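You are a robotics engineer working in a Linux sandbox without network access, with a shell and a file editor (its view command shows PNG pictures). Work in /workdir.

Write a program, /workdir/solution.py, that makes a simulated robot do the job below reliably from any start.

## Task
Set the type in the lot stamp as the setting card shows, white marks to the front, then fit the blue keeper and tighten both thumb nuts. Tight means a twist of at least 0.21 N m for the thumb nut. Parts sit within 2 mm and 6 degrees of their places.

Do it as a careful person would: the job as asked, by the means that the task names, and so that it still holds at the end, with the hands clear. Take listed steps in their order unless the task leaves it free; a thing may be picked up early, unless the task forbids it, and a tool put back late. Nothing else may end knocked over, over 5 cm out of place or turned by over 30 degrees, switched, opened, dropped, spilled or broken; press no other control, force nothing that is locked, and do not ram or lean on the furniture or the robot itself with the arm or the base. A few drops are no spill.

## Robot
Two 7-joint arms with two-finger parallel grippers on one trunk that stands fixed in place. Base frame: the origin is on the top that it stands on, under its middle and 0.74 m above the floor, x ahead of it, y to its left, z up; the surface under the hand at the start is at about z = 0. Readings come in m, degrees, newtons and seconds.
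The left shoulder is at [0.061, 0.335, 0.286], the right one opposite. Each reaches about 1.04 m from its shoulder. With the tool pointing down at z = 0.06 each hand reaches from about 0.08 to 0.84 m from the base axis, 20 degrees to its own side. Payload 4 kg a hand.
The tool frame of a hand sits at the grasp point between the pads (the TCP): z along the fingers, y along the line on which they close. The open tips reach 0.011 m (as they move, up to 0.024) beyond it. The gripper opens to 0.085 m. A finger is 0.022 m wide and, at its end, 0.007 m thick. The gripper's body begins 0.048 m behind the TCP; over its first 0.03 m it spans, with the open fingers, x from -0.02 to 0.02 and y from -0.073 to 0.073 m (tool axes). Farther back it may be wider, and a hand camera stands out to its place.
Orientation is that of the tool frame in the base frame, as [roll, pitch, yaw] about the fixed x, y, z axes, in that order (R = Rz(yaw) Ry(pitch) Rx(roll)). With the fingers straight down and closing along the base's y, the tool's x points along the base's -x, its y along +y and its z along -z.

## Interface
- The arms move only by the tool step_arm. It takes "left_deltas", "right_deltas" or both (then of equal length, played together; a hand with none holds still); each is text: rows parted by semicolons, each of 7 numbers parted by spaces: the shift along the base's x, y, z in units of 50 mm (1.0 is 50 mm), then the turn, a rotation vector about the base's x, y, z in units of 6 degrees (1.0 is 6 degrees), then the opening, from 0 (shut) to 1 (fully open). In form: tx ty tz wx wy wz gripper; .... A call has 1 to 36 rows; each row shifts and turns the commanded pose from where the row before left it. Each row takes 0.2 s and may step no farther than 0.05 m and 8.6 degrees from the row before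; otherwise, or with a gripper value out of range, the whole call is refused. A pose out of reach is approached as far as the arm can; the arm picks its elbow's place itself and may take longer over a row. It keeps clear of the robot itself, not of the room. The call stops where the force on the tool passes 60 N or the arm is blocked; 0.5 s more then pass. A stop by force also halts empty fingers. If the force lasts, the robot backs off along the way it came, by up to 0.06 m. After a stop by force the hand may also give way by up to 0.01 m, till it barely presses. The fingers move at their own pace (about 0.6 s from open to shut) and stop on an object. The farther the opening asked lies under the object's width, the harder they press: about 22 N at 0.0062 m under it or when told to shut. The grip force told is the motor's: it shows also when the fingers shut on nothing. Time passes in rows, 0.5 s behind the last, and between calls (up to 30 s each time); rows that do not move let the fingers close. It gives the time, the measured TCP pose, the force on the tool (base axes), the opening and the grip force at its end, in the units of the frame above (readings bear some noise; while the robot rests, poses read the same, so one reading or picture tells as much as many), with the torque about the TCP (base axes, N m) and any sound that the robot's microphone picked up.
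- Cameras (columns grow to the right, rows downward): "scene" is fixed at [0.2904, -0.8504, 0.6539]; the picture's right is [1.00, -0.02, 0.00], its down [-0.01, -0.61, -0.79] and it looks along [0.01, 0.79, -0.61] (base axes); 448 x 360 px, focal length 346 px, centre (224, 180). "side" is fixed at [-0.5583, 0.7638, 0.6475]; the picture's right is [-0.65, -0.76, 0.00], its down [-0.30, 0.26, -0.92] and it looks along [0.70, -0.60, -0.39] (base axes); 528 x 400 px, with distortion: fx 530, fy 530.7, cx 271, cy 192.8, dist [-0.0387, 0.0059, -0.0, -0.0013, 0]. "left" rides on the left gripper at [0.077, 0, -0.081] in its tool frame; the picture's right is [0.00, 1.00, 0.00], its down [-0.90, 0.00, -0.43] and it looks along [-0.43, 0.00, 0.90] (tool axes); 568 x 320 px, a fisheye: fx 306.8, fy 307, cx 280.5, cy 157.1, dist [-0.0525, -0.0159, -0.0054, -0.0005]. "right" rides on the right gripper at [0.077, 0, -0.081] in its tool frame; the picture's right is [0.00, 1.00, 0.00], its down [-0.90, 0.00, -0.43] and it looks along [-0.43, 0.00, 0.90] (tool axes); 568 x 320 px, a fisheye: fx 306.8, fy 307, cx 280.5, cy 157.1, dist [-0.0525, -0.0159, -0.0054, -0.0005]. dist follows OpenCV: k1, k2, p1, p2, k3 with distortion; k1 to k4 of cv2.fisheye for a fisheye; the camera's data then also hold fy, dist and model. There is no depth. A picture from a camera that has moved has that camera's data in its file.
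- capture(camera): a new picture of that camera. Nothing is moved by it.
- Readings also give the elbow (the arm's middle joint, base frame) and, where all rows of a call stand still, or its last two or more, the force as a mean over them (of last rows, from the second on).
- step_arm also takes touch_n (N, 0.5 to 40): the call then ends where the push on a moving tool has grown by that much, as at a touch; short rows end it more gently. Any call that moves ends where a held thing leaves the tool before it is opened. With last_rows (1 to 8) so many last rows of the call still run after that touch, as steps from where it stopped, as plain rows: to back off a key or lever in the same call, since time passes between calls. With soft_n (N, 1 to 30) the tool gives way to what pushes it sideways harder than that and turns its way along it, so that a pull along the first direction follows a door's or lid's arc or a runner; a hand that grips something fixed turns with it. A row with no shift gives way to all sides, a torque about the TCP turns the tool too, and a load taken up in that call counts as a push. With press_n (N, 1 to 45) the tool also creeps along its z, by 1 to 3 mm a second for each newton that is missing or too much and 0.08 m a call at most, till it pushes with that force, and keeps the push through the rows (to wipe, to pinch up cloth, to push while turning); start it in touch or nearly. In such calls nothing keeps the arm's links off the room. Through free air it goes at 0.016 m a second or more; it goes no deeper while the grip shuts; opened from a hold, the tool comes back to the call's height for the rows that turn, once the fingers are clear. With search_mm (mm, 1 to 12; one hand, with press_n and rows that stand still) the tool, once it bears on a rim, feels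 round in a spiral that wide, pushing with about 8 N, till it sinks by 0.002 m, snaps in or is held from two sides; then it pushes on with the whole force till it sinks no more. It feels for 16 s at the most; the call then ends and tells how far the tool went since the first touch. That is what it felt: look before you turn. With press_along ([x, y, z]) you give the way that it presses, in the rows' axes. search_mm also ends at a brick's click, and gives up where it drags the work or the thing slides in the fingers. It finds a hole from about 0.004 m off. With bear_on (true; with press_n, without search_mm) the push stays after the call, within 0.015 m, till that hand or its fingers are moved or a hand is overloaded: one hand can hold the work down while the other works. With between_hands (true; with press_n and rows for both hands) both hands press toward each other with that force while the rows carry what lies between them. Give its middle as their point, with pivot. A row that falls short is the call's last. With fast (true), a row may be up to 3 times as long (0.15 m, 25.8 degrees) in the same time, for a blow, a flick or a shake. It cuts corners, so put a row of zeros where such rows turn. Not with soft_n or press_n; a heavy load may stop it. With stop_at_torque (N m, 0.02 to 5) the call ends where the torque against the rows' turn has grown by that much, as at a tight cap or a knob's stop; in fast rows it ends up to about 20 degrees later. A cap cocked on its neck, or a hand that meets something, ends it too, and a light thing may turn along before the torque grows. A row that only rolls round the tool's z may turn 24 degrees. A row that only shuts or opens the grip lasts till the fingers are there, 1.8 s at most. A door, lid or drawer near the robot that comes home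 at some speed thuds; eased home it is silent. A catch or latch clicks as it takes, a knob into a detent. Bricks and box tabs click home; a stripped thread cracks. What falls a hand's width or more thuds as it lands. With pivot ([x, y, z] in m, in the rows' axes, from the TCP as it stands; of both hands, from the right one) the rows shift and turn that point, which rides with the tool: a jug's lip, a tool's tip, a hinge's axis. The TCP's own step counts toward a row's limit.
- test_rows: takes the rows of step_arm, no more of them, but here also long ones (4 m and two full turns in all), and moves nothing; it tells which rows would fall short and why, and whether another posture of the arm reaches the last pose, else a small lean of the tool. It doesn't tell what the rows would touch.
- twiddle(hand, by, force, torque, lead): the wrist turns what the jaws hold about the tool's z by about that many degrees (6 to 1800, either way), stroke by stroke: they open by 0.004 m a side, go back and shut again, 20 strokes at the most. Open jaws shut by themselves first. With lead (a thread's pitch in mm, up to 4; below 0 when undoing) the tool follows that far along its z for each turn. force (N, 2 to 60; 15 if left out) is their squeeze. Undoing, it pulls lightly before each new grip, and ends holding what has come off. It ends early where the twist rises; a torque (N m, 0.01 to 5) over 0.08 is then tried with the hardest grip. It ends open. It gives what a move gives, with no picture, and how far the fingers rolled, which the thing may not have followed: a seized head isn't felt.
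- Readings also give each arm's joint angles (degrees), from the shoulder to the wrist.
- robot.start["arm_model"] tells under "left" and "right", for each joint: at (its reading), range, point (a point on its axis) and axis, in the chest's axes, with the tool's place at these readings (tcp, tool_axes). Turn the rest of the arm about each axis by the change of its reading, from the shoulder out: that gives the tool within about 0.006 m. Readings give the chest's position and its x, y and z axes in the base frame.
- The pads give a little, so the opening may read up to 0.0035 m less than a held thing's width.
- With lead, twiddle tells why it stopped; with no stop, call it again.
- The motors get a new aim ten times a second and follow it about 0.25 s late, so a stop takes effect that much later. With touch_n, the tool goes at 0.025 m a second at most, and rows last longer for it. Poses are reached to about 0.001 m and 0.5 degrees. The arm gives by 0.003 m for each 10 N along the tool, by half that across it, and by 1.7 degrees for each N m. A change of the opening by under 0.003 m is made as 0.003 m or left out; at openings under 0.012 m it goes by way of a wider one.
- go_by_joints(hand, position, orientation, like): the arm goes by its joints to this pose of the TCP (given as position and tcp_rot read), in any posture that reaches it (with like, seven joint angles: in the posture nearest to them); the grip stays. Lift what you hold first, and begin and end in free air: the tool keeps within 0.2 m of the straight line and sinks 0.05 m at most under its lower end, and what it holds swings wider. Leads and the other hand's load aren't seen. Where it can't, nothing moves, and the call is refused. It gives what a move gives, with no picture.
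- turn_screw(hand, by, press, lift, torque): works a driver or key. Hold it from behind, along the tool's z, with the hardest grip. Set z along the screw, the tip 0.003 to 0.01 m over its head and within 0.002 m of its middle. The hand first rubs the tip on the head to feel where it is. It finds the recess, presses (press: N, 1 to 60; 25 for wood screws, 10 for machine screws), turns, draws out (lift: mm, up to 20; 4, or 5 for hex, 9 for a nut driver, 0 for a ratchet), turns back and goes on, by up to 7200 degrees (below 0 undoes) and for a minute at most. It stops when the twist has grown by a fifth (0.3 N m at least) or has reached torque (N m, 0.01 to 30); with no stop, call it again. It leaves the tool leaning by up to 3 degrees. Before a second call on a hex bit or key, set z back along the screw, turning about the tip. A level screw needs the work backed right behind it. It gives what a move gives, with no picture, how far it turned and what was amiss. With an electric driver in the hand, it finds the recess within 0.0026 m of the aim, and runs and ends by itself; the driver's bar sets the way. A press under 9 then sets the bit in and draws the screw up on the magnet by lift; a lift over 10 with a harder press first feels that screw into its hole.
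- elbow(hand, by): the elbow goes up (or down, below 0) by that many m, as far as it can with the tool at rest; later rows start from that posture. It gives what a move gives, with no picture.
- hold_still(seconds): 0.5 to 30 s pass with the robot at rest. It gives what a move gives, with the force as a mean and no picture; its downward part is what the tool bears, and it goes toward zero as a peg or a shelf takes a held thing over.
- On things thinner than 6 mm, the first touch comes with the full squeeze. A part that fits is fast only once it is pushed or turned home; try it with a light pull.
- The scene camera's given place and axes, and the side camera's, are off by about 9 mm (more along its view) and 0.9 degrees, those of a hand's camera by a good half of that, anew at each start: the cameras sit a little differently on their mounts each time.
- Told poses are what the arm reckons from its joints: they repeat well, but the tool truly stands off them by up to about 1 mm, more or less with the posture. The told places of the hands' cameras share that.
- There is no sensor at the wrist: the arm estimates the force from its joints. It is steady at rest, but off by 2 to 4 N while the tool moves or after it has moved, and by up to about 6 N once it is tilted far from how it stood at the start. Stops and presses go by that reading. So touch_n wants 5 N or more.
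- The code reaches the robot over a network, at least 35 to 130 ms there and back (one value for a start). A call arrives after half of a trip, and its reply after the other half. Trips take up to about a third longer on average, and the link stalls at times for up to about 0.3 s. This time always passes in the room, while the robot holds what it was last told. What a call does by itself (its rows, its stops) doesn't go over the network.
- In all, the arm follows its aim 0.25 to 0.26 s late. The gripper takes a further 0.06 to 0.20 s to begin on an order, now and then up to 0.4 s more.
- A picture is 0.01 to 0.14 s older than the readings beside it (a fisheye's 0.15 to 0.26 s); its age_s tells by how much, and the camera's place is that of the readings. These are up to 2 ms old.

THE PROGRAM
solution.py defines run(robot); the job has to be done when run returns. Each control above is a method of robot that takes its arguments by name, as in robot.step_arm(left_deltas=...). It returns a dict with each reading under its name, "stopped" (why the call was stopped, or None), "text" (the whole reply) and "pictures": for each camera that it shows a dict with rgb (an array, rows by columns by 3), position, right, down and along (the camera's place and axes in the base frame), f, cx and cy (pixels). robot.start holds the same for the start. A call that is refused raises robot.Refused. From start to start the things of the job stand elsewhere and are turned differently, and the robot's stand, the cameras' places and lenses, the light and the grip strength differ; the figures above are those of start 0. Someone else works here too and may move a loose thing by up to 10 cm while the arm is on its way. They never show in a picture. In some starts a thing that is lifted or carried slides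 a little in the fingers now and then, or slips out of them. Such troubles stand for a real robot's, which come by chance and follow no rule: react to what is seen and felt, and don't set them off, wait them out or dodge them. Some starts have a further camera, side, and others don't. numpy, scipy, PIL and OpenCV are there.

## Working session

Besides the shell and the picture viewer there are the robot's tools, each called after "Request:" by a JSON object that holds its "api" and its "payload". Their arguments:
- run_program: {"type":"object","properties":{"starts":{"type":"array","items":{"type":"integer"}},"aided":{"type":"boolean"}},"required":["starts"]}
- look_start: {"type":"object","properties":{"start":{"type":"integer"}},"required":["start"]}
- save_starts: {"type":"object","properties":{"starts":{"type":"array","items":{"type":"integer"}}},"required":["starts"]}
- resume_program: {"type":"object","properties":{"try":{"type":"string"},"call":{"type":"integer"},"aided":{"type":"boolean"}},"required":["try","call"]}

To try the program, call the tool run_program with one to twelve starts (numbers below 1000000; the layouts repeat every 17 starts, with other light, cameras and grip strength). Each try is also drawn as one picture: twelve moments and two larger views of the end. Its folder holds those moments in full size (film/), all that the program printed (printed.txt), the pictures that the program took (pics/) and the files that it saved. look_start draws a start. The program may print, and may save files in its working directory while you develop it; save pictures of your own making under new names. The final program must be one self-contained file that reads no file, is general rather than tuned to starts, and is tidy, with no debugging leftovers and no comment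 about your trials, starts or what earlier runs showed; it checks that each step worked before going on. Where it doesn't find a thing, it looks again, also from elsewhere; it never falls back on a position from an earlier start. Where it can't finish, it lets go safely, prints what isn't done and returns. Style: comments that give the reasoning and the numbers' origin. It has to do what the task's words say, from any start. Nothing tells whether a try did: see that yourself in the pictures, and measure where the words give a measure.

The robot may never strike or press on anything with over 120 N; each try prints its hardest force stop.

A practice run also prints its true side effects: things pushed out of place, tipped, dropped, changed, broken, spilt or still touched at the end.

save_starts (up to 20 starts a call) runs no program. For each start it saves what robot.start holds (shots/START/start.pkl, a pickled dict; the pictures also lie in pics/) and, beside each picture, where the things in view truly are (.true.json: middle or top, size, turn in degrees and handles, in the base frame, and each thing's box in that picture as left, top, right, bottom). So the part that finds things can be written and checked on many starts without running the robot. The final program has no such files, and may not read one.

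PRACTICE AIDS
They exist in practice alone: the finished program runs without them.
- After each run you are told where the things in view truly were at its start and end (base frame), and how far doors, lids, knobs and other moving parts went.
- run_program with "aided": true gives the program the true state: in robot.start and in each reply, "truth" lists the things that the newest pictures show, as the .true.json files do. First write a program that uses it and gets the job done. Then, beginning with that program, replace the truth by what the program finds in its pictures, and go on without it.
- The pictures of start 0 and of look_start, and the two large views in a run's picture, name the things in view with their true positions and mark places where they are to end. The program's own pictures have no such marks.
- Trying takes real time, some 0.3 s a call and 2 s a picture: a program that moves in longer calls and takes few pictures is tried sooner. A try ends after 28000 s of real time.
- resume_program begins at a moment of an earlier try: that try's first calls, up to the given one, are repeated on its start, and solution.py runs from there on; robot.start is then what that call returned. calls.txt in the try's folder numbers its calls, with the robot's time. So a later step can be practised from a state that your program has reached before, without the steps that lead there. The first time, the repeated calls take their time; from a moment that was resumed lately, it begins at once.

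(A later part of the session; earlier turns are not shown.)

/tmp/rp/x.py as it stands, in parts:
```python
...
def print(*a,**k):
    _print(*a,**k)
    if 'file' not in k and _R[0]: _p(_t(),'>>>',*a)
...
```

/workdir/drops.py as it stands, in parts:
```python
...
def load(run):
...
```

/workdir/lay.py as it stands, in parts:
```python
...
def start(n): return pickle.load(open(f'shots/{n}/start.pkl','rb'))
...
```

```bash
cd /workdir; cat > t77.py <<'E'
import glob,pickle,numpy as np,collections
C=collections.Counter(); R=[]; S=[]
for f in glob.glob('shots/*/start.pkl'):
    s=pickle.load(open(f,'rb'))
    for h in('left','right'):
        p=s['pictures'][h]; C[(h,p.get('model'),p['rgb'].shape,len(p.get('dist',[])))]+=1
        R.append([p['f'],p.get('fy',0),p['cx'],p['cy'],*p['dist'][:2]])
    S.append([*s['left_position'],*s['right_position'],*s['chest position']])
np.set_printoptions(suppress=True,linewidth=150)
print(C); print(np.percentile(R,(0,50,100),axis=0).round(3)); print(np.percentile(S,(0,50,100),axis=0).round(3))
E
python3 t77.py; cat src/00_head.py src/40_room.py; cat src/50_survey.py
```

```text
Counter({('left', 'fisheye', (320, 568, 3), 4): 97, ('right', 'fisheye', (320, 568, 3), 4): 97})
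[[306.8   307.    280.5   157.1    -0.052  -0.016]
 [306.8   307.    280.5   157.1    -0.052  -0.016]
 [306.8   307.    280.5   157.1    -0.052  -0.016]]
[[ 0.364 -0.029  0.248  0.285 -0.737  0.249 -0.    -0.     0.286]
 [ 0.438  0.153  0.305  0.449 -0.248  0.299  0.     0.     0.286]
 [ 0.543  0.599  0.356  0.535  0.07   0.355  0.     0.     0.286]]
"""Set the lot stamp: type and spacers as the card shows, then keeper and thumb nuts."""

import collections
import functools
import heapq
import itertools

import cv2
import numpy as np
from numpy.linalg import norm
from scipy.optimize import linear_sum_assignment
from scipy.spatial.transform import Rotation


class Trouble(Exception):
    """A step did not work; the caller may try another way."""


# --------------------------------------------------------------------------
# What is known of the bench
# --------------------------------------------------------------------------

class Room:
    def __init__(self, robot):
        self.robot, self.readings = robot, dict(robot.start)
        self.walls = []         # tall things that the arm's links must miss too
        self.things = []        # the parts on the bench
        self.type = []          # every piece of type, whether its place is known or not
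        self.chase = None
        self.fitted = {}        # the parts that are in the stamp, with their frames in its frame
        self.overview = []      # pictures from high up
        self.worker = None      # the arm that moved last
        self.arms = [Arm(self, "left"), Arm(self, "right")]
        # As the hand cameras show it: a plate on a pedestal, a mast that leans back from
        # that, and the columns that the arms stand on.
        self.trunk = Thing(Shape(
            [((-0.12, -0.03, 0.088), (0.075, 0.03, 0.109)),
             ((-0.3, -0.025, 0.1), (0.03, 0.025, 0.8))],
            [(0, 0, 0.049, 0, 0.09)] + [(*arm.foot[:2], 0.046, 0, 0.29) for arm in self.arms]),
            np.eye(4))

    def ask(self, control, **arguments):
        """Call the robot and keep its newest readings."""
        try:
            reply = getattr(self.robot, control)(**arguments)
        except self.robot.Refused as refusal:
            raise Trouble(f"{control} was refused: {refusal}") from None
        self.readings.update(reply)
        return reply

    @property
    def hands(self):
        """The arms that can be used, the one at work first."""
        arms = [arm for arm in self.arms if arm.calibrated] or self.arms
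        return sorted(arms, key=lambda arm: arm is not self.worker)

    @property
    def loose_type(self):
        return [piece for piece in self.type if piece not in self.fitted]

    def forget(self, part):
        """The part is no longer at rest where it was."""
        part.origin = part.frame
        self.things = [thing for thing in self.things if thing is not part]

    def note(self, part, frame):
        """The part is at rest there."""
        self.forget(part)
        part.frame = frame
        self.things.append(part)

    def chase_looks(self, frame):
        """The chase's outline, its finer edges and what hides them, if it is at frame.
        Once the row is full its pockets mislead, and once the keeper is on, that is what shows."""
        inside = [Thing(part.shape, frame @ local) for part, local in self.fitted.items()
                  if part.shape is not KEEPER]
        if len(self.fitted) > len(POCKETS):
            return COVERED_CHASE, COVERED_CHASE, inside
        return CHASE_OUTLINE, CHASE if len(inside) < len(POCKETS) else FULL_CHASE, inside

    def move_chase(self, frame):
        """The chase stands loose, and what is fitted goes with it."""
        self.chase.frame = frame
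        for part, local in self.fitted.items():
            part.frame = frame @ local

    @property
    def obstacles(self):
        return [self.trunk, *self.walls, *self.things]

    def around(self, part):
        """The things that are near enough to hide some of a part."""
        return [thing for thing in self.obstacles
                if thing is not part and thing.distance(part.middle) < 0.15]

    def clearance(self, points, ignore=()):
        """The least distance of the points from the bench and what stands on it."""
        points = points.reshape(-1, 3)
        # The bench is level and flat, so a millimetre and a half over it is as good as five.
        lowest = points[:, 2].min()
        least = lowest + 0.0036 if lowest > 0.0014 else 0.0
        least = min(least, self.trunk.distance(points).min() - 0.012)
        for wall in self.walls:
            least = min(least, wall.distance(points).min() - 0.003)
        low = points[points[:, 2] < STUD_TOP + 0.04]
        for thing in self.things:
            near = low[norm(low[:, :2] - thing.middle[:2], axis=1) < thing.shape.radius + 0.04]
            if len(near) and thing not in ignore:
                least = min(least, thing.distance(near).min())
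        return least


# --------------------------------------------------------------------------
# Looking round
# --------------------------------------------------------------------------

FRONT, LEFT, RIGHT, BACK = -90, 180, 0, 90      # sides of the chase, as yaws in its frame
# From 0.44 m a picture takes in about 1 m along the bench and 0.4 m across it. The first
# four of these points (chase's frame) cover the bench; the rest see behind things.
STATIONS = [(0, 0.12), (-0.25, -0.08), (0, -0.2), (0.3, -0.08),
            (0.35, 0.12), (-0.35, 0.12), (0.4, -0.25), (-0.4, -0.25)]
WALL = 0.33     # the bench's back wall is 0.36 m behind the chase's middle


def observe(room, point, distance, sides=(FRONT, RIGHT, LEFT, BACK), tilts=(20, 5), arms=None):
    """A picture of a point from that far off, with the camera on the first of these sides
    of the hand that an arm can manage; None if none can."""
    for arm in arms or room.hands:
        for side, tilt in itertools.product(sides, tilts):
            attitude = turn(Z, heading(room.chase.frame) + side) @ DOWN @ turn(Y, tilt)
            # Aim 6 degrees off the picture's middle, away from the fingers.
            camera = attitude @ arm.mount @ turn(X, 6)
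            tool = shift(*(point - camera[:3, 3] - distance * camera[:3, 2])) @ attitude
            if (tool[2, 3] < LOW - 0.02 or arm.clearance([tool], FULL_OPENING) < CROSSING_GAP
                    or arm.posture([tool]) is None):
                continue
            try:
                arm.grip = arm.grip if arm.load else FULL_OPENING
                arm.travel(tool)
            except Trouble:
                continue
            return arm.look()
    return None


def look_down(room, point, sides=(FRONT, RIGHT, LEFT, BACK)):
    view = observe(room, point * (1, 1, 0), 0.44, sides)
    room.overview += [view] if view else []


def search(room, what, finder, stations=STATIONS[4:] + STATIONS):
    """What finder makes of the overview; while that is nothing, add to the overview."""
    for index, station in enumerate([*stations, None]):
        found = finder(room.overview) if room.overview else None
        if found:
            return found
        if station is not None:
            sides = (FRONT, RIGHT, LEFT, BACK) if index < 4 else (RIGHT, LEFT, BACK, FRONT)
            look_down(room, carry(room.chase.frame, (*station, 0)), sides)
    raise Trouble(f"cannot find {what}")


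def find_chase(room):
    """Till the chase is found nothing is known of the room, so the hands look from over
    their own places: raised, then tilted and turned about the wrist."""
    for arm in room.arms:
        arm.go([at_height(arm.tool, max(HIGH, arm.tool[2, 3]))], stride=0.04, strict=False)
    views = {arm: [] for arm in room.arms}
    for step in (np.eye(4), turn(Y, 25), turn(Y, -25) @ turn(Z, 60), turn(Z, -120)):
        for arm in room.arms:
            arm.go([arm.tool @ shift(z=-0.31) @ step @ shift(z=0.31)], stride=0.04, strict=False)
            views[arm].append(arm.look())
            # The whole chase gives a contrast over 0.8, parts of the card up to 0.6.
            for contrast, frame in find_bars(views[arm], GREY, (0.280, 0.056), CHASE_TOP)[:1]:
                if contrast > 0.75:
                    # Its front is the side that faces the robot.
                    frame = frame @ turn(Z, 180 * (frame[:3, 1] @ frame[:3, 3] < 0))
                    room.chase = Thing(CHASE, frame, "chase")
                    room.things.append(room.chase)
                    return
    raise Trouble("cannot find the chase")


def card_guesses(room, views):
    """Where the views show the strip of paper along the card's lower edge, mat in front of it."""
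    yaws = [heading(room.chase.frame) + change for change in range(-30, 31, 2)]
    bars = find_bars(views, GREY, (0.420, 0.024), 0.006, yaws, open_back=True)
    return [fit(CARD, frame @ shift(y=-0.012) @ CARD_STANCE, views,
                loose(0.01, 0.01, 0.01, 1, 1, 1), (6, 4, 2))[0]
            for contrast, frame in bars[:1] if contrast > 0.78]


def chase_guesses(room, views):
    """Where the chase was thought to be and, if the views show its top, where that is."""
    if len(room.fitted) > len(POCKETS):
        bars = find_bars(views, BLUE, (0.276, KEEPER_WIDTH), KEEPER_TOP)
    else:
        bars = find_bars(views, GREY, (0.280, 0.056), CHASE_TOP)
    frames = [frame for contrast, frame in bars[:1] if contrast > 0.6 - 0.3 * bool(room.fitted)]
    return [room.chase.frame] + [aligned(frame, room.chase.frame) for frame in frames]


def aligned(frame, other):
    """The frame of a thing that looks the same from both ends, turned the way of another."""
    return frame @ turn(Z, 180 * (frame[:3, 0] @ other[:3, 0] < 0))


def calibrate_camera(room, arm):
    """From views of the empty chase. An arm whose camera cannot be made to fit is not used."""
    views = [view for view in room.overview if view.arm is arm]
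    for near in (0.22, 0.25):
        # Only views from far apart tell a turn of the camera from a turn of the chase.
        for side, x, distance in ((LEFT, 0, near + 0.04), (FRONT, -0.1, near), (FRONT, 0.1, near),
                                  (RIGHT, 0, near)):
            point = carry(room.chase.frame, (x, 0, CHASE_TOP))
            looks = (observe(room, point, distance + more, (side,), (0, 15), [arm])
                     for more in (0, 0.08))
            views += itertools.islice(filter(None, looks), 1)
        if len(views) < 3:
            continue
        frame, support = calibrate(arm, chase_guesses(room, views)[-1], views)
        if support > 0.75:
            room.move_chase(frame)
            arm.calibrated, arm.mount_doubt = True, 0.0012
            return
        arm.mount_error = np.eye(4)


def read_card(room, card):
    """The sign for each pocket, from the card's row "from the front"; None for a spacer."""
    for distance, tilts in ((0.30, (-15, 0)), (0.36, (0, 15)), (0.42, (-10, 15)), (0.33, (0, 15))):
        middle = carry(card.frame, (0, FRONT_ROW + 0.04, 0))
        view = observe(room, middle, distance, (FRONT,), tilts)
        if view is None:
            continue
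        # The signs' strokes can pass for the cells' edges, so the fit starts all along a cell.
        fits = [fit(CARD, guess @ shift(x), [view], loose(0.01, 0.01, 0.01, 2, 2, 2),
                    (8, 5, 3, 1.5)) for guess in [card.frame, *card_guesses(room, [view])]
                for x in (0, -0.007, 0.007, -0.014, 0.014)]
        frame, support = max(fits, key=lambda result: result[1])
        if support > 0.8:
            card.frame = frame
            ends = [(x, FRONT_ROW + y, 0) for x in CELLS for y in (-0.018, 0.018)]
            if view.sees(carry(frame, ends)).all():
                return [card_glyph(view, frame @ shift(x, FRONT_ROW)) for x in CELLS]
    raise Trouble("cannot read the setting card")


def find_holders(room):
    """Add the wooden holders that the overview shows and that are not yet known."""
    holders = []
    for contrast, frame in find_bars(room.overview, WOOD, (0.206, 0.040), HOLDER_TOP):
        known = any(thing.shape is HOLDER and apart(thing.frame, frame) < 0.05
                    for thing in room.things)
        # A holder with its type gives over 0.65, a wooden bench's edge about 0.4.
        if contrast > 0.55 and not known:
            frame, _ = fit(HOLDER, aligned(frame, room.chase.frame), room.overview,
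                           loose(0.005, 0.005, yaw=2), (4, 2, 1.5))
            holders.append(Thing(HOLDER, frame, "holder"))
    room.things += holders
    return holders


def confirm(room, part, view, reaches=(6, 4, 2.5, 1.5), spread=loose(0.003, 0.003, yaw=4),
            least=0.4):
    """Fit a resting part anew, in a view from close by; tells whether it is still there.
    Half the edges of type are black on black, so little support will do for it."""
    def fitted(start):
        return fit(part.shape, start, [view], spread, reaches, others, pose(part.middle))

    others = room.around(part)
    frame, support = fitted(part.frame)
    # Seen aslant, standing type also fits 4 mm along its row, with about 0.3 less support.
    if part.shape is TYPE and lean(frame) < 10 and support < 0.6:
        rival, merit = max((fitted(part.frame @ shift(x)) for x in (-0.004, 0.004)),
                           key=lambda result: result[1])
        if merit > support + 0.2:
            frame, support = rival, merit
    if support < max(least, 0.65 * (part.shape is KEEPER)):
        return False
    if likeness(part, frame, [view], others) < 0.5:
        return False
    # The upright outline fits a nut either way up, but only an upturned one shows its collar:
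    # that outline then has a support of over 0.8, and otherwise of 0.55 at most.
    if part.shape is NUT and lean(frame) < 10:
        if fitted(frame @ UPTURNED)[1] > 0.7:
            return False
    part.frame = frame
    return True


def look_at_front(room, frame):
    """A picture of the mark of a piece of type at frame, as square on as an arm can manage;
    None if none can. Close to the trunk there is room only for a look from aside."""
    side = heading(inverse(room.chase.frame) @ frame) + FRONT
    looks = (observe(room, carry(frame, TYPE.middle), distance, side + swing * np.r_[0, 1, -1],
                     (tilt,)) for distance, swing, tilt in
             ((0.19, 40, -25), (0.25, 40, -35), (0.25, 55, -35), (0.2, 40, -10), (0.2, 20, 0)))
    return next(filter(None, looks), None)


def find_front(room, piece, views):
    """Turn the frame of a standing piece of type the way that its white mark shows. While the
    views show neither its front nor its back, more are added."""
    for way in (0, 180, None):
        evidence = marking(piece.frame, views, room.around(piece))
        piece.tumbled = abs(evidence) < 0.05
        if not piece.tumbled:
            piece.frame = piece.frame @ turn(Z, 180 * (evidence < 0))
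            return
        if way is not None:
            view = look_at_front(room, piece.frame @ turn(Z, way))
            views += [view] if view and confirm(room, piece, view) else []


def type_in(room, holder):
    """The pieces that stand in a holder, each with the pictures that show it."""
    point = carry(holder.frame, (0, 0, 0.035))
    # A slanting view from the front shows the marks, a steep one the faces.
    looks = [observe(room, point, 0.19, (FRONT,), (-25, -12)),
             observe(room, point, 0.21, (FRONT, RIGHT, LEFT), (12, 0))]
    views = list(filter(None, looks)) or list(room.overview)
    holder.frame, _ = fit(HOLDER, holder.frame, views, loose(0.003, 0.003, yaw=1), (6, 4, 2, 1.5))
    images, pieces = [appearance(view, TYPE, ()) for view in views], []
    for x in HOLDER_SEATS:
        frame = holder.frame @ shift(x, 0, HOLDER_FLOOR)
        # A full seat gives over 0.4, an empty one under -0.9.
        if np.mean([view.paint(carry(frame, TYPE.core), image)
                    for view, image in zip(views, images)]) > -0.25:
            frame, _ = fit(TYPE, frame, views, loose(0.0007, 0.0007, yaw=1), (2.5, 1.5, 1.5),
                           [holder])
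            pieces.append(Thing(TYPE, frame, "piece of type"))
    room.things += pieces
    room.type += pieces
    for piece in pieces:
        find_front(room, piece, views)
        piece.home, piece.glyph = piece.frame, own_glyph(piece.frame, views)
        # 1 and J differ by a single stroke of their marks, so those must be seen well.
        if max(resolution(view, piece.frame @ MARK) for view in views) < LEGIBLE + 1:
            views += filter(None, [look_at_front(room, piece.frame)])
    return [(piece, views) for piece in pieces]


def find_type(room, glyphs):
    """The piece of type for each of the signs: the best pairing over all the pieces."""
    pieces = []

    def finder(_):
        for holder in find_holders(room):
            pieces.extend(type_in(room, holder))
        if len(pieces) < len(glyphs):
            return None
        # The right mark scores about 0.95, a similar one 0.8: an unseen one may be the right one.
        scores = np.array([[max(resemblance(glyph, piece.frame @ turn(Z, way), views, 0.95)
                                for way in (0, 180)[:1 + piece.tumbled])
                            for piece, views in pieces] for glyph in glyphs])
        signs, chosen = linear_sum_assignment(scores, maximize=True)
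        # The right piece scores over 0.8; a low score means that a holder is yet to be found.
        if scores[signs, chosen].min() < 0.7:
            return None
        for sign, index in zip(signs, chosen):
            pieces[index][0].glyph = glyphs[sign]
        return [pieces[index][0] for index in chosen]

    return search(room, "all the type that the card asks for", finder)


def find_keeper(room):
    def finder(views):
        # Its slot shows the mat, so the whole keeper gives a contrast of only 0.67.
        for contrast, frame in find_bars(views, BLUE, (0.276, KEEPER_WIDTH), KEEPER_THICK)[:1]:
            frame, support = fit(KEEPER, frame, views, loose(0.005, 0.005, yaw=3), (4, 2, 1.5))
            if contrast > 0.5 and support > 0.5:
                return [frame]
        return None

    return search(room, "the keeper", finder)[0]


def sightings(room, views, shape):
    """Places where the views show what may be a part of this shape that is not yet known,
    as (how clearly, pose), the clearest first."""
    if shape is KEEPER:
        return [(contrast, shift(z=0.03) @ frame)
                for contrast, frame in find_bars(views, BLUE, (0.276, KEEPER_WIDTH), 0.02)]
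    points = lattice((0, 0), 0.7, 0.005, (0.012, 0.035, 0.06))
    points = carry(room.chase.frame, points[(points[:, 1] < WALL) & (points[:, 1] > -0.45)])
    images = [short_things(view, np.maximum(appearance(view, shape, room.things), 0))
              for view in views]
    strength, found = blobs(views, images, points, [room.trunk, *room.walls]), []
    # A part gives 0.2 to 0.5; shadows, pockets and wood give up to 0.2.
    while strength.max() > 0.1:
        peak = points[strength.argmax()]
        found.append((strength.max(), pose(peak)))
        strength[norm(points[:, :2] - peak[:2], axis=1) < 0.03] = 0
    return found


def study(room, shapes, place):
    """The part at a place, from close pictures of two or more sides; None if there is none."""
    point, size = place[:3, 3], shapes[0].radius
    known = [thing for thing in room.obstacles if thing.distance(point) < 0.13 + size]
    views, part, cover, support = [], None, 0, 0
    for arm, distance, side in itertools.product(room.hands, (0.2, 0.3),
                                                 (RIGHT, FRONT, LEFT, BACK)):
        view = observe(room, point, distance + size, (side,), (0, 15, -15, 35), [arm])
        if view is None or not view.sees(point[None], [room.trunk, *room.walls]).all():
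            continue
        views.append(view)
        if len(views) > 1:
            part, cover, support = recognise(shapes, place, views, known)
            if cover < 0.15 or len(views) == 4:
                break
            # Two views do for a part that is plainly flat on the bench.
            plain = abs(part.shape.span(part.frame)[0]) < 0.0005 and lean(part.frame) % 90 < 0.5
            if support > 0.72 and (plain or len(views) == 3):
                break
    # The product is over 0.3 for a real part; pockets and shadows make it 0.2 at most.
    return part if support > 0.55 and cover * support > 0.25 else None


def find_brass(room, spacers, nuts):
    """Add the brass parts that lie about, till there are so many spacers and nuts."""
    tried = []

    def finder(views):
        while True:
            brass = [thing for thing in room.things if thing.shape in (SPACER, NUT)]
            kinds = [thing.shape for thing in brass]
            if kinds.count(SPACER) >= spacers and kinds.count(NUT) >= nuts:
                return brass
            places = [place for strength, place in sightings(room, views, NUT) if strength > 0.15
                      and all(apart(place, other) > 0.01 for other in tried)]
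            if not places:
                return None
            tried.append(places[0])
            part = study(room, (SPACER, NUT), places[0])
            if part:
                part.name = "thumb nut" if part.shape is NUT else "spacer"
                room.things.append(part)

    return search(room, "the spacers and the thumb nuts", finder)


def survey(room):
    """Find everything. Gives the parts in the order of their fitting: the row, keeper, nuts."""
    find_chase(room)
    chase = room.chase.frame
    wall = Thing(Shape([((-2, WALL, 0), (2, 1, 2))]), chase, "wall")
    # Till the card is found, keep above its 0.27 m wherever it may stand.
    room.walls = [wall, Thing(Shape([((-0.45, 0.08, 0), (0.45, WALL, 0.28))]), chase)]
    main = room.worker = min(room.arms, key=lambda arm: norm(arm.foot - carry(chase, 0.05 * X)))
    for station in STATIONS[:4]:
        look_down(room, carry(chase, (*station, 0)))
    card = Thing(CARD, search(room, "the setting card", functools.partial(card_guesses, room))[0])
    room.walls = [wall, card]

    for arm in sorted(room.arms, key=lambda arm: arm is main):
        calibrate_camera(room, arm)
    if not any(arm.calibrated for arm in room.arms):
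        raise Trouble("the cameras' pictures do not fit the chase")
    glyphs = read_card(room, card)
    keeper = Thing(KEEPER, find_keeper(room), "keeper")
    room.things.append(keeper)
    pieces = find_type(room, [glyph for glyph in glyphs if glyph is not None])
    brass = find_brass(room, len(glyphs) - len(pieces), len(STUDS))
    spacers, nuts = ([part for part in brass if part.shape is shape] for shape in (SPACER, NUT))
    row = [(spacers if glyph is None else pieces).pop(0) for glyph in glyphs]
    return [*row, keeper, *nuts[:len(STUDS)]]
```

```bash
cd /workdir; cmp solution.py final_067.py && python3 lint.py; grep -n "open(\|trace\|truth\|pickle" solution.py | grep -v "trace\b" | head; python3 -c "
import random; random.seed(7)
print([17*random.randrange(2000,58000)+l for l in (0,2,4,7,11,12,13,14,10,1,9,3)])"
```

```text
unused local match cover
2640 lines
[394774, 202064, 473879, 759210, 87799, 114711, 949004, 631037, 138866, 441406, 683290, 98620]
```

Request:
{"api": "run_program", "payload": {"starts": [394774,202064,473879,759210,87799,114711,949004,631037,138866,441406,683290,98620]}}

```text
start 394774: the program ran to its end; ended at 1269 s after 547 calls; force stops 0; side effects: none; picture: runs/068_start394774/film.png
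truly, at the start (base frame, m): letter p type middle [0.405, -0.288, 0.027], turned -90.0 degrees; figure seven type middle [0.405, 0.354, 0.027], turned -90.0 degrees; brass spacer middle [0.363, -0.493, 0.017], turned 179.0 degrees; figure two type middle [0.295, 0.312, 0.027], turned -90.0 degrees; figure five type middle [0.295, 0.186, 0.027], turned -90.0 degrees; figure four type middle [0.295, 0.228, 0.027], turned -90.0 degrees; figure three type middle [0.295, 0.27, 0.027], turned -90.0 degrees; brass spacer middle [0.261, -0.003, 0.017], turned 4.0 degrees; letter g type middle [0.405, 0.228, 0.027], turned -90.0 degrees; letter r type middle [0.405, -0.33, 0.027], turned -90.0 degrees; letter k type middle [0.405, -0.246, 0.027], turned -90.0 degrees; figure one type middle [0.295, 0.354, 0.027], turned -90.0 degrees; keeper plate middle [0.19, -0.144, 0.004], turned 82.0 degrees; thumb nut middle [0.281, -0.24, 0.008], turned -113.0 degrees; thumb nut middle [0.285, -0.316, 0.008], turned -78.0 degrees; letter j type middle [0.405, 0.186, 0.027], turned -90.0 degrees
truly, at the end (base frame, m): letter p type middle [0.375, -0.123, 0.039], turned -90.0 degrees; figure seven type middle [0.375, -0.106, 0.039], turned -89.0 degrees; brass spacer middle [0.375, -0.09, 0.037], turned -90.0 degrees; figure two type middle [0.375, -0.072, 0.039], turned -90.0 degrees; figure five type middle [0.375, -0.055, 0.039], turned -89.0 degrees; figure four type middle [0.375, -0.038, 0.039], turned -90.0 degrees; figure three type middle [0.375, -0.021, 0.039], turned -90.0 degrees; brass spacer middle [0.375, -0.004, 0.037], turned 89.0 degrees; letter g type middle [0.375, 0.013, 0.039], turned -90.0 degrees; letter r type middle [0.375, 0.03, 0.039], turned -90.0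 degrees; letter k type middle [0.375, 0.047, 0.039], turned -90.0 degrees; figure one type middle [0.375, 0.064, 0.039], turned -90.0 degrees; keeper plate middle [0.375, -0.03, 0.05], turned -90.0 degrees; thumb nut middle [0.375, -0.152, 0.062], turned 139.0 degrees; thumb nut middle [0.375, 0.092, 0.062], turned 173.0 degrees; type chase middle [0.375, -0.03, 0.033], turned -90.0 degrees
The stamp is set, the keeper is on and both nuts are tight.

start 202064: the program ran to its end; ended at 1390 s after 568 calls; force stops 0; side effects: none; picture: runs/068_start202064/film.png
truly, at the start (base frame, m): letter p type middle [0.405, -0.288, 0.027], turned -90.0 degrees; figure seven type middle [0.405, 0.354, 0.027], turned -90.0 degrees; brass spacer middle [0.341, -0.463, 0.017], turned 83.0 degrees; figure two type middle [0.295, 0.312, 0.027], turned -90.0 degrees; figure five type middle [0.295, 0.186, 0.027], turned -90.0 degrees; figure four type middle [0.295, 0.228, 0.027], turned -90.0 degrees; figure three type middle [0.295, 0.27, 0.027], turned -90.0 degrees; brass spacer middle [0.484, -0.338, 0.017], turned 83.0 degrees; letter g type middle [0.405, 0.228, 0.027], turned -90.0 degrees; letter r type middle [0.405, -0.33, 0.027], turned -90.0 degrees; letter k type middle [0.405, -0.246, 0.027], turned -90.0 degrees; figure one type middle [0.295, 0.354, 0.027], turned -90.0 degrees; keeper plate middle [0.166, 0.009, 0.004], turned 84.0 degrees; thumb nut middle [0.278, -0.147, 0.008], turned -53.0 degrees; thumb nut middle [0.329, -0.236, 0.008], turned -44.0 degrees; setting card middle [0.563, 0.087, 0.133], turned -95.0 degrees
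truly, at the end (base frame, m): letter p type middle [0.375, -0.124, 0.039], turned -90.0 degrees; figure seven type middle [0.375, -0.107, 0.039], turned -90.0 degrees; brass spacer middle [0.375, -0.004, 0.037], turned 90.0 degrees; figure two type middle [0.375, -0.072, 0.039], turned -90.0 degrees; figure five type middle [0.375, -0.055, 0.039], turned -90.0 degrees; figure four type middle [0.375, -0.039, 0.039], turned -90.0 degrees; figure three type middle [0.375, -0.022, 0.039], turned -90.0 degrees; brass spacer middle [0.375, -0.09, 0.037], turned -90.0 degrees; letter g type middle [0.375, 0.012, 0.039], turned -90.0 degrees; letter r type middle [0.375, 0.03, 0.039], turned -90.0 degrees; letter k type middle [0.375, 0.047, 0.039], turned -90.0 degrees; figure one type middle [0.375, 0.064, 0.039], turned -90.0 degrees; keeper plate middle [0.375, -0.03, 0.05], turned 90.0 degrees; thumb nut middle [0.375, 0.092, 0.062], turned -168.0 degrees; thumb nut middle [0.375, -0.152, 0.062], turned -152.0 degrees; type chase middle [0.375, -0.03, 0.033], turned -90.0 degrees
The stamp is set, the keeper is on and both nuts are tight.

start 473879: the program ran to its end; ended at 1323 s after 570 calls; force stops 0; side effects: none; picture: runs/068_start473879/film.png
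truly, at the start (base frame, m): letter p type middle [0.355, -0.238, 0.027], turned -90.0 degrees; figure seven type middle [0.355, 0.404, 0.027], turned -90.0 degrees; brass spacer middle [0.204, -0.197, 0.017], turned 75.0 degrees; figure two type middle [0.245, 0.362, 0.027], turned -90.0 degrees; figure five type middle [0.245, 0.236, 0.027], turned -90.0 degrees; figure four type middle [0.245, 0.278, 0.027], turned -90.0 degrees; figure three type middle [0.245, 0.32, 0.027], turned -90.0 degrees; brass spacer middle [0.202, -0.316, 0.017], turned 81.0 degrees; letter g type middle [0.355, 0.278, 0.027], turned -90.0 degrees; letter r type middle [0.355, -0.28, 0.027], turned -90.0 degrees; letter k type middle [0.355, -0.196, 0.027], turned -90.0 degrees; figure one type middle [0.245, 0.404, 0.027], turned -90.0 degrees; keeper plate middle [0.127, -0.087, 0.004], turned 100.0 degrees; thumb nut middle [0.26, -0.137, 0.008], turned -98.0 degrees; thumb nut middle [0.267, -0.26, 0.008], turned 0.0 degrees; letter j type middle [0.355, 0.236, 0.027], turned -90.0 degrees
truly, at the end (base frame, m): letter p type middle [0.324, -0.073, 0.039], turned -91.0 degrees; figure seven type middle [0.325, -0.056, 0.039], turned -89.0 degrees; brass spacer middle [0.325, 0.046, 0.037], turned -90.0 degrees; figure two type middle [0.324, -0.023, 0.039], turned -90.0 degrees; figure five type middle [0.325, -0.005, 0.039], turned -89.0 degrees; figure four type middle [0.324, 0.012, 0.039], turned -89.0 degrees; figure three type middle [0.324, 0.028, 0.039], turned -90.0 degrees; brass spacer middle [0.325, -0.039, 0.037], turned -89.0 degrees; letter g type middle [0.325, 0.062, 0.039], turned -89.0 degrees; letter r type middle [0.324, 0.08, 0.039], turned -89.0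 degrees; letter k type middle [0.325, 0.097, 0.039], turned -90.0 degrees; figure one type middle [0.325, 0.113, 0.039], turned -90.0 degrees; keeper plate middle [0.324, 0.02, 0.05], turned 90.0 degrees; thumb nut middle [0.325, -0.102, 0.062], turned 154.0 degrees; thumb nut middle [0.324, 0.142, 0.062], turned -106.0 degrees; type chase middle [0.325, 0.02, 0.033], turned -90.0 degrees
The stamp is set, the keeper is on and both nuts are tight.

start 759210: the program ran to its end; ended at 1524 s after 683 calls; force stops 0; side effects: none; picture: runs/068_start759210/film.png
truly, at the start (base frame, m): letter p type middle [0.405, -0.288, 0.027], turned -90.0 degrees; figure seven type middle [0.405, 0.354, 0.027], turned -90.0 degrees; brass spacer middle [0.218, -0.293, 0.017], turned -141.0 degrees; figure two type middle [0.295, 0.312, 0.027], turned -90.0 degrees; figure five type middle [0.295, 0.186, 0.027], turned -90.0 degrees; figure four type middle [0.295, 0.228, 0.027], turned -90.0 degrees; figure three type middle [0.295, 0.27, 0.027], turned -90.0 degrees; brass spacer middle [0.257, -0.175, 0.017], turned -28.0 degrees; letter g type middle [0.405, 0.228, 0.027], turned -90.0 degrees; letter r type middle [0.405, -0.33, 0.027], turned -90.0 degrees; letter k type middle [0.405, -0.246, 0.027], turned -90.0 degrees; figure one type middle [0.295, 0.354, 0.027], turned -90.0 degrees; keeper plate middle [0.205, 0.002, 0.004], turned 101.0 degrees; thumb nut middle [0.279, -0.247, 0.008], turned 124.0 degrees; thumb nut middle [0.341, -0.286, 0.008], turned -63.0 degrees; letter j type middle [0.405, 0.186, 0.027], turned -90.0 degrees
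truly, at the end (base frame, m): letter p type middle [0.375, -0.124, 0.039], turned -90.0 degrees; figure seven type middle [0.375, -0.106, 0.039], turned -90.0 degrees; brass spacer middle [0.376, -0.005, 0.037], turned -90.0 degrees; figure two type middle [0.376, -0.072, 0.039], turned -90.0 degrees; figure five type middle [0.375, -0.055, 0.039], turned -90.0 degrees; figure four type middle [0.376, -0.038, 0.039], turned -90.0 degrees; figure three type middle [0.376, -0.021, 0.039], turned -90.0 degrees; brass spacer middle [0.376, -0.089, 0.037], turned -90.0 degrees; letter g type middle [0.376, 0.013, 0.039], turned -90.0 degrees; letter r type middle [0.375, 0.03, 0.039], turned -90.0 degrees; letter k type middle [0.375, 0.047, 0.039], turned -90.0 degrees; figure one type middle [0.375, 0.064, 0.039], turned -90.0 degrees; keeper plate middle [0.376, -0.029, 0.05], turned -90.0 degrees; thumb nut middle [0.375, -0.152, 0.062], turned 5.0 degrees; thumb nut middle [0.375, 0.092, 0.062], turned -167.0 degrees; type chase middle [0.375, -0.03, 0.033], turned -90.0 degrees
Trying again for pocket 5: the spacer has slipped out of the fingers.
Trying again for pocket 6: the piece of type has slipped out of the fingers.
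The stamp is set, the keeper is on and both nuts are tight.

start 87799: the program ran to its end; ended at 1468 s after 648 calls; force stops 0; side effects: none; picture: runs/068_start87799/film.png
truly, at the start (base frame, m): letter p type middle [0.405, -0.388, 0.027], turned -90.0 degrees; figure seven type middle [0.405, 0.254, 0.027], turned -90.0 degrees; brass spacer middle [0.263, -0.245, 0.014], turned -167.0 degrees; figure two type middle [0.295, 0.212, 0.027], turned -90.0 degrees; figure five type middle [0.295, 0.086, 0.027], turned -90.0 degrees; figure four type middle [0.295, 0.128, 0.027], turned -90.0 degrees; figure three type middle [0.295, 0.17, 0.027], turned -90.0 degrees; brass spacer middle [0.455, -0.308, 0.017], turned -28.0 degrees; letter g type middle [0.405, 0.128, 0.027], turned -90.0 degrees; letter r type middle [0.405, -0.43, 0.027], turned -90.0 degrees; letter k type middle [0.405, -0.346, 0.027], turned -90.0 degrees; figure one type middle [0.295, 0.254, 0.027], turned -90.0 degrees; keeper plate middle [0.257, -0.187, 0.004], turned -78.0 degrees; thumb nut middle [0.171, -0.243, 0.008], turned -98.0 degrees; thumb nut middle [0.207, -0.43, 0.008], turned -86.0 degrees; setting card middle [0.589, -0.101, 0.133], turned -92.0 degrees
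truly, at the end (base frame, m): letter p type middle [0.375, -0.224, 0.039], turned -90.0 degrees; figure seven type middle [0.375, -0.206, 0.039], turned -90.0 degrees; brass spacer middle [0.375, -0.104, 0.037], turned 90.0 degrees; figure two type middle [0.375, -0.173, 0.039], turned -90.0 degrees; figure five type middle [0.375, -0.156, 0.039], turned -90.0 degrees; figure four type middle [0.375, -0.138, 0.039], turned -90.0 degrees; figure three type middle [0.375, -0.121, 0.039], turned -90.0 degrees; brass spacer middle [0.375, -0.189, 0.037], turned 90.0 degrees; letter g type middle [0.375, -0.088, 0.039], turned -90.0 degrees; letter r type middle [0.375, -0.071, 0.039], turned -90.0 degrees; letter k type middle [0.375, -0.054, 0.039], turned -90.0 degrees; figure one type middle [0.375, -0.036, 0.039], turned -91.0 degrees; keeper plate middle [0.375, -0.13, 0.05], turned 90.0 degrees; thumb nut middle [0.375, -0.008, 0.062], turned 151.0 degrees; thumb nut middle [0.375, -0.252, 0.062], turned 169.0 degrees; type chase middle [0.375, -0.13, 0.033], turned -90.0 degrees
Trying again for pocket 5: the left arm finds no way to [ 0.176 -0.028  0.15 ].
The stamp is set, the keeper is on and both nuts are tight.

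start 114711: the program ran to its end; ended at 1316 s after 585 calls; force stops 0; side effects: none; picture: runs/068_start114711/film.png
truly, at the start (base frame, m): letter p type middle [0.355, -0.388, 0.027], turned -90.0 degrees; figure seven type middle [0.355, 0.254, 0.027], turned -90.0 degrees; brass spacer middle [0.448, -0.362, 0.017], turned -30.0 degrees; figure two type middle [0.245, 0.212, 0.027], turned -90.0 degrees; figure five type middle [0.245, 0.086, 0.027], turned -90.0 degrees; figure four type middle [0.245, 0.128, 0.027], turned -90.0 degrees; figure three type middle [0.245, 0.17, 0.027], turned -90.0 degrees; brass spacer middle [0.289, -0.546, 0.017], turned 105.0 degrees; letter g type middle [0.355, 0.128, 0.027], turned -90.0 degrees; letter r type middle [0.355, -0.43, 0.027], turned -90.0 degrees; letter k type middle [0.355, -0.346, 0.027], turned -90.0 degrees; figure one type middle [0.245, 0.254, 0.027], turned -90.0 degrees; keeper plate middle [0.165, -0.11, 0.004], turned -71.0 degrees; thumb nut middle [0.141, -0.287, 0.008], turned -118.0 degrees; thumb nut middle [0.217, -0.463, 0.008], turned -82.0 degrees; setting card middle [0.569, -0.12, 0.133], turned -93.0 degrees
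truly, at the end (base frame, m): letter p type middle [0.325, -0.223, 0.039], turned -90.0 degrees; figure seven type middle [0.325, -0.206, 0.039], turned -89.0 degrees; brass spacer middle [0.325, -0.104, 0.037], turned 90.0 degrees; figure two type middle [0.325, -0.172, 0.039], turned -90.0 degrees; figure five type middle [0.325, -0.155, 0.039], turned -90.0 degrees; figure four type middle [0.325, -0.138, 0.039], turned -91.0 degrees; figure three type middle [0.325, -0.121, 0.039], turned -90.0 degrees; brass spacer middle [0.325, -0.189, 0.037], turned -90.0 degrees; letter g type middle [0.325, -0.087, 0.039], turned -90.0 degrees; letter r type middle [0.325, -0.07, 0.039], turned -90.0 degrees; letter k type middle [0.325, -0.053, 0.039], turned -90.0 degrees; figure one type middle [0.325, -0.036, 0.039], turned -90.0 degrees; keeper plate middle [0.326, -0.13, 0.05], turned 90.0 degrees; thumb nut middle [0.325, -0.008, 0.062], turned 127.0 degrees; thumb nut middle [0.325, -0.252, 0.062], turned 163.0 degrees; type chase middle [0.325, -0.13, 0.033], turned -90.0 degrees
The stamp is set, the keeper is on and both nuts are tight.

start 949004: the program ran to its end; ended at 1492 s after 991 calls; force stops 0; side effects: none; picture: runs/068_start949004/film.png
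truly, at the start (base frame, m): letter p type middle [0.405, -0.388, 0.027], turned -90.0 degrees; figure seven type middle [0.405, 0.254, 0.027], turned -90.0 degrees; brass spacer middle [0.568, -0.452, 0.017], turned 98.0 degrees; figure two type middle [0.295, 0.212, 0.027], turned -90.0 degrees; figure five type middle [0.295, 0.086, 0.027], turned -90.0 degrees; figure four type middle [0.295, 0.128, 0.027], turned -90.0 degrees; figure three type middle [0.295, 0.17, 0.027], turned -90.0 degrees; brass spacer middle [0.494, -0.364, 0.017], turned -160.0 degrees; letter g type middle [0.405, 0.128, 0.027], turned -90.0 degrees; letter r type middle [0.405, -0.43, 0.027], turned -90.0 degrees; letter k type middle [0.405, -0.346, 0.027], turned -90.0 degrees; figure one type middle [0.295, 0.254, 0.027], turned -90.0 degrees; keeper plate middle [0.164, -0.148, 0.004], turned -46.0 degrees; thumb nut middle [0.28, -0.294, 0.008], turned -86.0 degrees; thumb nut middle [0.322, -0.485, 0.008], turned 126.0 degrees; setting card middle [0.596, -0.081, 0.133], turned -100.0 degrees
truly, at the end (base frame, m): letter p type middle [0.375, -0.224, 0.039], turned -90.0 degrees; figure seven type middle [0.375, -0.207, 0.039], turned -91.0 degrees; brass spacer middle [0.375, -0.19, 0.037], turned 89.0 degrees; figure two type middle [0.375, -0.173, 0.039], turned -90.0 degrees; figure five type middle [0.375, -0.156, 0.039], turned -90.0 degrees; figure four type middle [0.375, -0.139, 0.039], turned -90.0 degrees; figure three type middle [0.375, -0.122, 0.039], turned -90.0 degrees; brass spacer middle [0.375, -0.105, 0.037], turned -90.0 degrees; letter g type middle [0.375, -0.088, 0.039], turned -90.0 degrees; letter r type middle [0.375, -0.071, 0.039], turned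 -90.0 degrees; letter k type middle [0.375, -0.054, 0.039], turned -91.0 degrees; figure one type middle [0.375, -0.037, 0.039], turned -90.0 degrees; keeper plate middle [0.529, 0.409, 0.004], turned 36.0 degrees; thumb nut middle [0.28, -0.294, 0.008], turned -86.0 degrees; thumb nut middle [0.322, -0.485, 0.008], turned 126.0 degrees; letter c type middle [0.405, 0.212, 0.027], turned -90.0 degrees
Trying again for the keeper: the keeper is not in its seat.
Stopped, because the keeper could not be fitted. Not done: the keeper, the left thumb nut, the right thumb nut.

start 631037: the program ran to its end; ended at 1366 s after 620 calls; force stops 0; side effects: none; picture: runs/068_start631037/film.png
truly, at the start (base frame, m): letter p type middle [0.405, -0.288, 0.027], turned -90.0 degrees; figure seven type middle [0.405, 0.354, 0.027], turned -90.0 degrees; brass spacer middle [0.237, -0.438, 0.017], turned -35.0 degrees; figure two type middle [0.295, 0.312, 0.027], turned -90.0 degrees; figure five type middle [0.295, 0.186, 0.027], turned -90.0 degrees; figure four type middle [0.295, 0.228, 0.027], turned -90.0 degrees; figure three type middle [0.295, 0.27, 0.027], turned -90.0 degrees; brass spacer middle [0.282, -0.07, 0.017], turned -8.0 degrees; letter g type middle [0.405, 0.228, 0.027], turned -90.0 degrees; letter r type middle [0.405, -0.33, 0.027], turned -90.0 degrees; letter k type middle [0.405, -0.246, 0.027], turned -90.0 degrees; figure one type middle [0.295, 0.354, 0.027], turned -90.0 degrees; keeper plate middle [0.186, 0.062, 0.004], turned -81.0 degrees; thumb nut middle [0.295, -0.182, 0.008], turned 19.0 degrees; thumb nut middle [0.16, -0.265, 0.008], turned -158.0 degrees; letter j type middle [0.405, 0.186, 0.027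], turned -90.0 degrees
truly, at the end (base frame, m): letter p type middle [0.375, -0.123, 0.039], turned -91.0 degrees; figure seven type middle [0.375, -0.106, 0.039], turned -90.0 degrees; brass spacer middle [0.375, -0.005, 0.037], turned -90.0 degrees; figure two type middle [0.375, -0.072, 0.039], turned -90.0 degrees; figure five type middle [0.375, -0.055, 0.039], turned -91.0 degrees; figure four type middle [0.375, -0.038, 0.039], turned -90.0 degrees; figure three type middle [0.375, -0.021, 0.039], turned -90.0 degrees; brass spacer middle [0.375, -0.09, 0.037], turned -90.0 degrees; letter g type middle [0.375, 0.013, 0.039], turned -90.0 degrees; letter r type middle [0.375, 0.03, 0.039], turned -90.0 degrees; letter k type middle [0.375, 0.046, 0.039], turned -90.0 degrees; figure one type middle [0.375, 0.064, 0.039], turned -90.0 degrees; keeper plate middle [0.375, -0.029, 0.05], turned 90.0 degrees; thumb nut middle [0.375, -0.152, 0.062], turned -99.0 degrees; thumb nut middle [0.375, 0.092, 0.062], turned 92.0 degrees; type chase middle [0.375, -0.03, 0.033], turned -90.0 degrees
Trying again for pocket 9: the piece of type has slipped out of the fingers.
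The stamp is set, the keeper is on and both nuts are tight.

start 138866: the program ran to its end; ended at 1888 s after 789 calls; force stops 0; side effects: none; picture: runs/068_start138866/film.png
truly, at the start (base frame, m): letter p type middle [0.224, -0.066, 0.027], turned -135.0 degrees; figure seven type middle [0.678, 0.388, 0.027], turned -135.0 degrees; brass spacer middle [0.09, -0.063, 0.017], turned -131.0 degrees; figure two type middle [0.571, 0.436, 0.027], turned -135.0 degrees; figure five type middle [0.482, 0.347, 0.027], turned -135.0 degrees; figure four type middle [0.511, 0.377, 0.027], turned -135.0 degrees; figure three type middle [0.541, 0.406, 0.027], turned -135.0 degrees; brass spacer middle [0.12, -0.08, 0.01], turned 40.0 degrees; letter g type middle [0.589, 0.299, 0.027], turned -135.0 degrees; letter r type middle [0.194, -0.096, 0.027], turned -135.0 degrees; letter k type middle [0.254, -0.036, 0.027], turned -135.0 degrees; figure one type middle [0.6, 0.466, 0.027], turned -135.0 degrees; keeper plate middle [0.268, 0.386, 0.004], turned 9.0 degrees; thumb nut middle [0.211, 0.074, 0.008], turned -155.0 degrees; thumb nut middle [0.123, 0.069, 0.008], turned 55.0 degrees; setting card middle [0.49, -0.034, 0.133], turned -131.0 degrees
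truly, at the end (base frame, m): letter p type middle [0.319, 0.072, 0.039], turned -135.0 degrees; figure seven type middle [0.331, 0.084, 0.039], turned -135.0 degrees; brass spacer middle [0.403, 0.155, 0.037], turned -135.0 degrees; figure two type middle [0.356, 0.108, 0.039], turned -135.0 degrees; figure five type middle [0.367, 0.12, 0.039], turned -135.0 degrees; figure four type middle [0.38, 0.132, 0.039], turned -135.0 degrees; figure three type middle [0.391, 0.144, 0.039], turned -135.0 degrees; brass spacer middle [0.343, 0.096, 0.037], turned 45.0 degrees; letter g type middle [0.415, 0.168, 0.039], turned -136.0 degrees; letter r type middle [0.427, 0.18, 0.039], turned -135.0 degrees; letter k type middle [0.44, 0.192, 0.039], turned -135.0 degrees; figure one type middle [0.452, 0.204, 0.039], turned -135.0 degrees; keeper plate middle [0.385, 0.138, 0.05], turned -135.0 degrees; thumb nut middle [0.299, 0.052, 0.062], turned 48.0 degrees; thumb nut middle [0.472, 0.224, 0.062], turned -102.0 degrees; type chase middle [0.385, 0.138, 0.033], turned -135.0 degrees
Trying again for pocket 10: the right arm finds no way to [0.316 0.183 0.15 ].
Trying again for pocket 10: the right arm finds no way to [0.315 0.181 0.15 ].
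The stamp is set, the keeper is on and both nuts are tight.

start 441406: the program ran to its end; ended at 1651 s after 693 calls; force stops 0; side effects: none; picture: runs/068_start441406/film.png
truly, at the start (base frame, m): letter p type middle [0.355, -0.238, 0.027], turned -90.0 degrees; figure seven type middle [0.355, 0.404, 0.027], turned -90.0 degrees; brass spacer middle [0.273, -0.47, 0.017], turned 72.0 degrees; figure two type middle [0.245, 0.362, 0.027], turned -90.0 degrees; figure five type middle [0.245, 0.236, 0.027], turned -90.0 degrees; figure four type middle [0.245, 0.278, 0.027], turned -90.0 degrees; figure three type middle [0.245, 0.32, 0.027], turned -90.0 degrees; brass spacer middle [0.163, -0.267, 0.017], turned -57.0 degrees; letter g type middle [0.355, 0.278, 0.027], turned -90.0 degrees; letter r type middle [0.355, -0.28, 0.027], turned -90.0 degrees; letter k type middle [0.355, -0.196, 0.027], turned -90.0 degrees; figure one type middle [0.245, 0.404, 0.027], turned -90.0 degrees; keeper plate middle [0.142, 0.067, 0.004], turned 72.0 degrees; thumb nut middle [0.183, -0.113, 0.008], turned -79.0 degrees; thumb nut middle [0.231, -0.308, 0.008], turned 155.0 degrees; letter j type middle [0.355, 0.236, 0.027], turned -90.0 degrees
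truly, at the end (base frame, m): letter p type middle [0.325, -0.073, 0.039], turned -90.0 degrees; figure seven type middle [0.325, -0.056, 0.039], turned -90.0 degrees; brass spacer middle [0.325, -0.039, 0.037], turned 90.0 degrees; figure two type middle [0.325, -0.022, 0.039], turned -90.0 degrees; figure five type middle [0.325, -0.005, 0.039], turned -90.0 degrees; figure four type middle [0.325, 0.012, 0.039], turned -90.0 degrees; figure three type middle [0.325, 0.029, 0.039], turned -90.0 degrees; brass spacer middle [0.325, 0.046, 0.037], turned -90.0 degrees; letter g type middle [0.325, 0.063, 0.039], turned -90.0 degrees; letter r type middle [0.325, 0.08, 0.039], turned -90.0 degrees; letter k type middle [0.325, 0.097, 0.039], turned -90.0 degrees; figure one type middle [0.325, 0.114, 0.039], turned -90.0 degrees; keeper plate middle [0.325, 0.021, 0.05], turned -90.0 degrees; thumb nut middle [0.325, 0.142, 0.062], turned 175.0 degrees; thumb nut middle [0.325, -0.102, 0.062], turned -94.0 degrees; type chase middle [0.325, 0.02, 0.033], turned -90.0 degrees
Trying again for the right thumb nut: the thumb nut has slipped out of the fingers.
The stamp is set, the keeper is on and both nuts are tight.

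start 683290: the program ran to its end; ended at 1542 s after 681 calls; force stops 0; side effects: none; picture: runs/068_start683290/film.png
truly, at the start (base frame, m): letter p type middle [0.405, -0.238, 0.027], turned -90.0 degrees; figure seven type middle [0.405, 0.404, 0.027], turned -90.0 degrees; brass spacer middle [0.443, 0.013, 0.017], turned 113.0 degrees; figure two type middle [0.295, 0.362, 0.027], turned -90.0 degrees; figure five type middle [0.295, 0.236, 0.027], turned -90.0 degrees; figure four type middle [0.295, 0.278, 0.027], turned -90.0 degrees; figure three type middle [0.295, 0.32, 0.027], turned -90.0 degrees; brass spacer middle [0.284, -0.151, 0.017], turned 125.0 degrees; letter g type middle [0.405, 0.278, 0.027], turned -90.0 degrees; letter r type middle [0.405, -0.28, 0.027], turned -90.0 degrees; letter k type middle [0.405, -0.196, 0.027], turned -90.0 degrees; figure one type middle [0.295, 0.404, 0.027], turned -90.0 degrees; keeper plate middle [0.207, 0.044, 0.004], turned -70.0 degrees; thumb nut middle [0.234, -0.191, 0.008], turned -114.0 degrees; thumb nut middle [0.264, -0.269, 0.008], turned -61.0 degrees; letter j type middle [0.405, 0.236, 0.027], turned -90.0 degrees
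truly, at the end (base frame, m): letter p type middle [0.375, -0.073, 0.039], turned -90.0 degrees; figure seven type middle [0.375, -0.056, 0.039], turned -90.0 degrees; brass spacer middle [0.375, 0.045, 0.037], turned 90.0 degrees; figure two type middle [0.375, -0.023, 0.039], turned -90.0 degrees; figure five type middle [0.375, -0.005, 0.039], turned -90.0 degrees; figure four type middle [0.375, 0.011, 0.039], turned -90.0 degrees; figure three type middle [0.375, 0.029, 0.039], turned -90.0 degrees; brass spacer middle [0.375, -0.039, 0.037], turned -90.0 degrees; letter g type middle [0.375, 0.063, 0.039], turned -90.0 degrees; letter r type middle [0.375, 0.08, 0.039], turned -90.0 degrees; letter k type middle [0.375, 0.097, 0.039], turned -90.0 degrees; figure one type middle [0.375, 0.114, 0.039], turned -90.0 degrees; keeper plate middle [0.375, 0.021, 0.05], turned -90.0 degrees; thumb nut middle [0.375, 0.142, 0.062], turned 144.0 degrees; thumb nut middle [0.375, -0.102, 0.062], turned -172.0 degrees; type chase middle [0.375, 0.02, 0.033], turned -90.0 degrees
Trying again for pocket 7: the piece of type has slipped out of the fingers.
Trying again for the keeper: the fingers met something at the keeper.
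The stamp is set, the keeper is on and both nuts are tight.

start 98620: the program ran to its end; ended at 1158 s after 531 calls; force stops 0; side effects: none; picture: runs/068_start98620/film.png
truly, at the start (base frame, m): letter p type middle [0.405, -0.288, 0.027], turned -90.0 degrees; figure seven type middle [0.405, 0.354, 0.027], turned -90.0 degrees; brass spacer middle [0.286, -0.148, 0.017], turned -107.0 degrees; figure two type middle [0.295, 0.312, 0.027], turned -90.0 degrees; figure five type middle [0.295, 0.186, 0.027], turned -90.0 degrees; figure four type middle [0.295, 0.228, 0.027], turned -90.0 degrees; figure three type middle [0.295, 0.27, 0.027], turned -90.0 degrees; brass spacer middle [0.226, -0.161, 0.017], turned 90.0 degrees; letter g type middle [0.405, 0.228, 0.027], turned -90.0 degrees; letter r type middle [0.405, -0.33, 0.027], turned -90.0 degrees; letter k type middle [0.405, -0.246, 0.027], turned -90.0 degrees; figure one type middle [0.295, 0.354, 0.027], turned -90.0 degrees; keeper plate middle [0.184, 0.002, 0.004], turned -67.0 degrees; thumb nut middle [0.351, -0.272, 0.008], turned -85.0 degrees; thumb nut middle [0.337, -0.379, 0.008], turned -39.0 degrees; letter j type middle [0.405, 0.186, 0.027], turned -90.0 degrees
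truly, at the end (base frame, m): letter p type middle [0.375, -0.123, 0.039], turned -90.0 degrees; figure seven type middle [0.375, -0.106, 0.039], turned -90.0 degrees; brass spacer middle [0.375, -0.089, 0.037], turned -90.0 degrees; figure two type middle [0.375, -0.072, 0.039], turned -90.0 degrees; figure five type middle [0.375, -0.055, 0.039], turned -90.0 degrees; figure four type middle [0.375, -0.038, 0.039], turned -90.0 degrees; figure three type middle [0.375, -0.021, 0.039], turned -90.0 degrees; brass spacer middle [0.375, -0.004, 0.037], turned -90.0 degrees; letter g type middle [0.375, 0.013, 0.039], turned -90.0 degrees; letter r type middle [0.375, 0.03, 0.039], turned -90.0 degrees; letter k type middle [0.375, 0.047, 0.039], turned -90.0 degrees; figure one type middle [0.375, 0.064, 0.039], turned -90.0 degrees; keeper plate middle [0.375, -0.029, 0.05], turned 90.0 degrees; thumb nut middle [0.375, 0.092, 0.062], turned 154.0 degrees; thumb nut middle [0.375, -0.152, 0.062], turned -152.0 degrees; type chase middle [0.375, -0.03, 0.033], turned -90.0 degrees
The stamp is set, the keeper is on and both nuts are tight.
```

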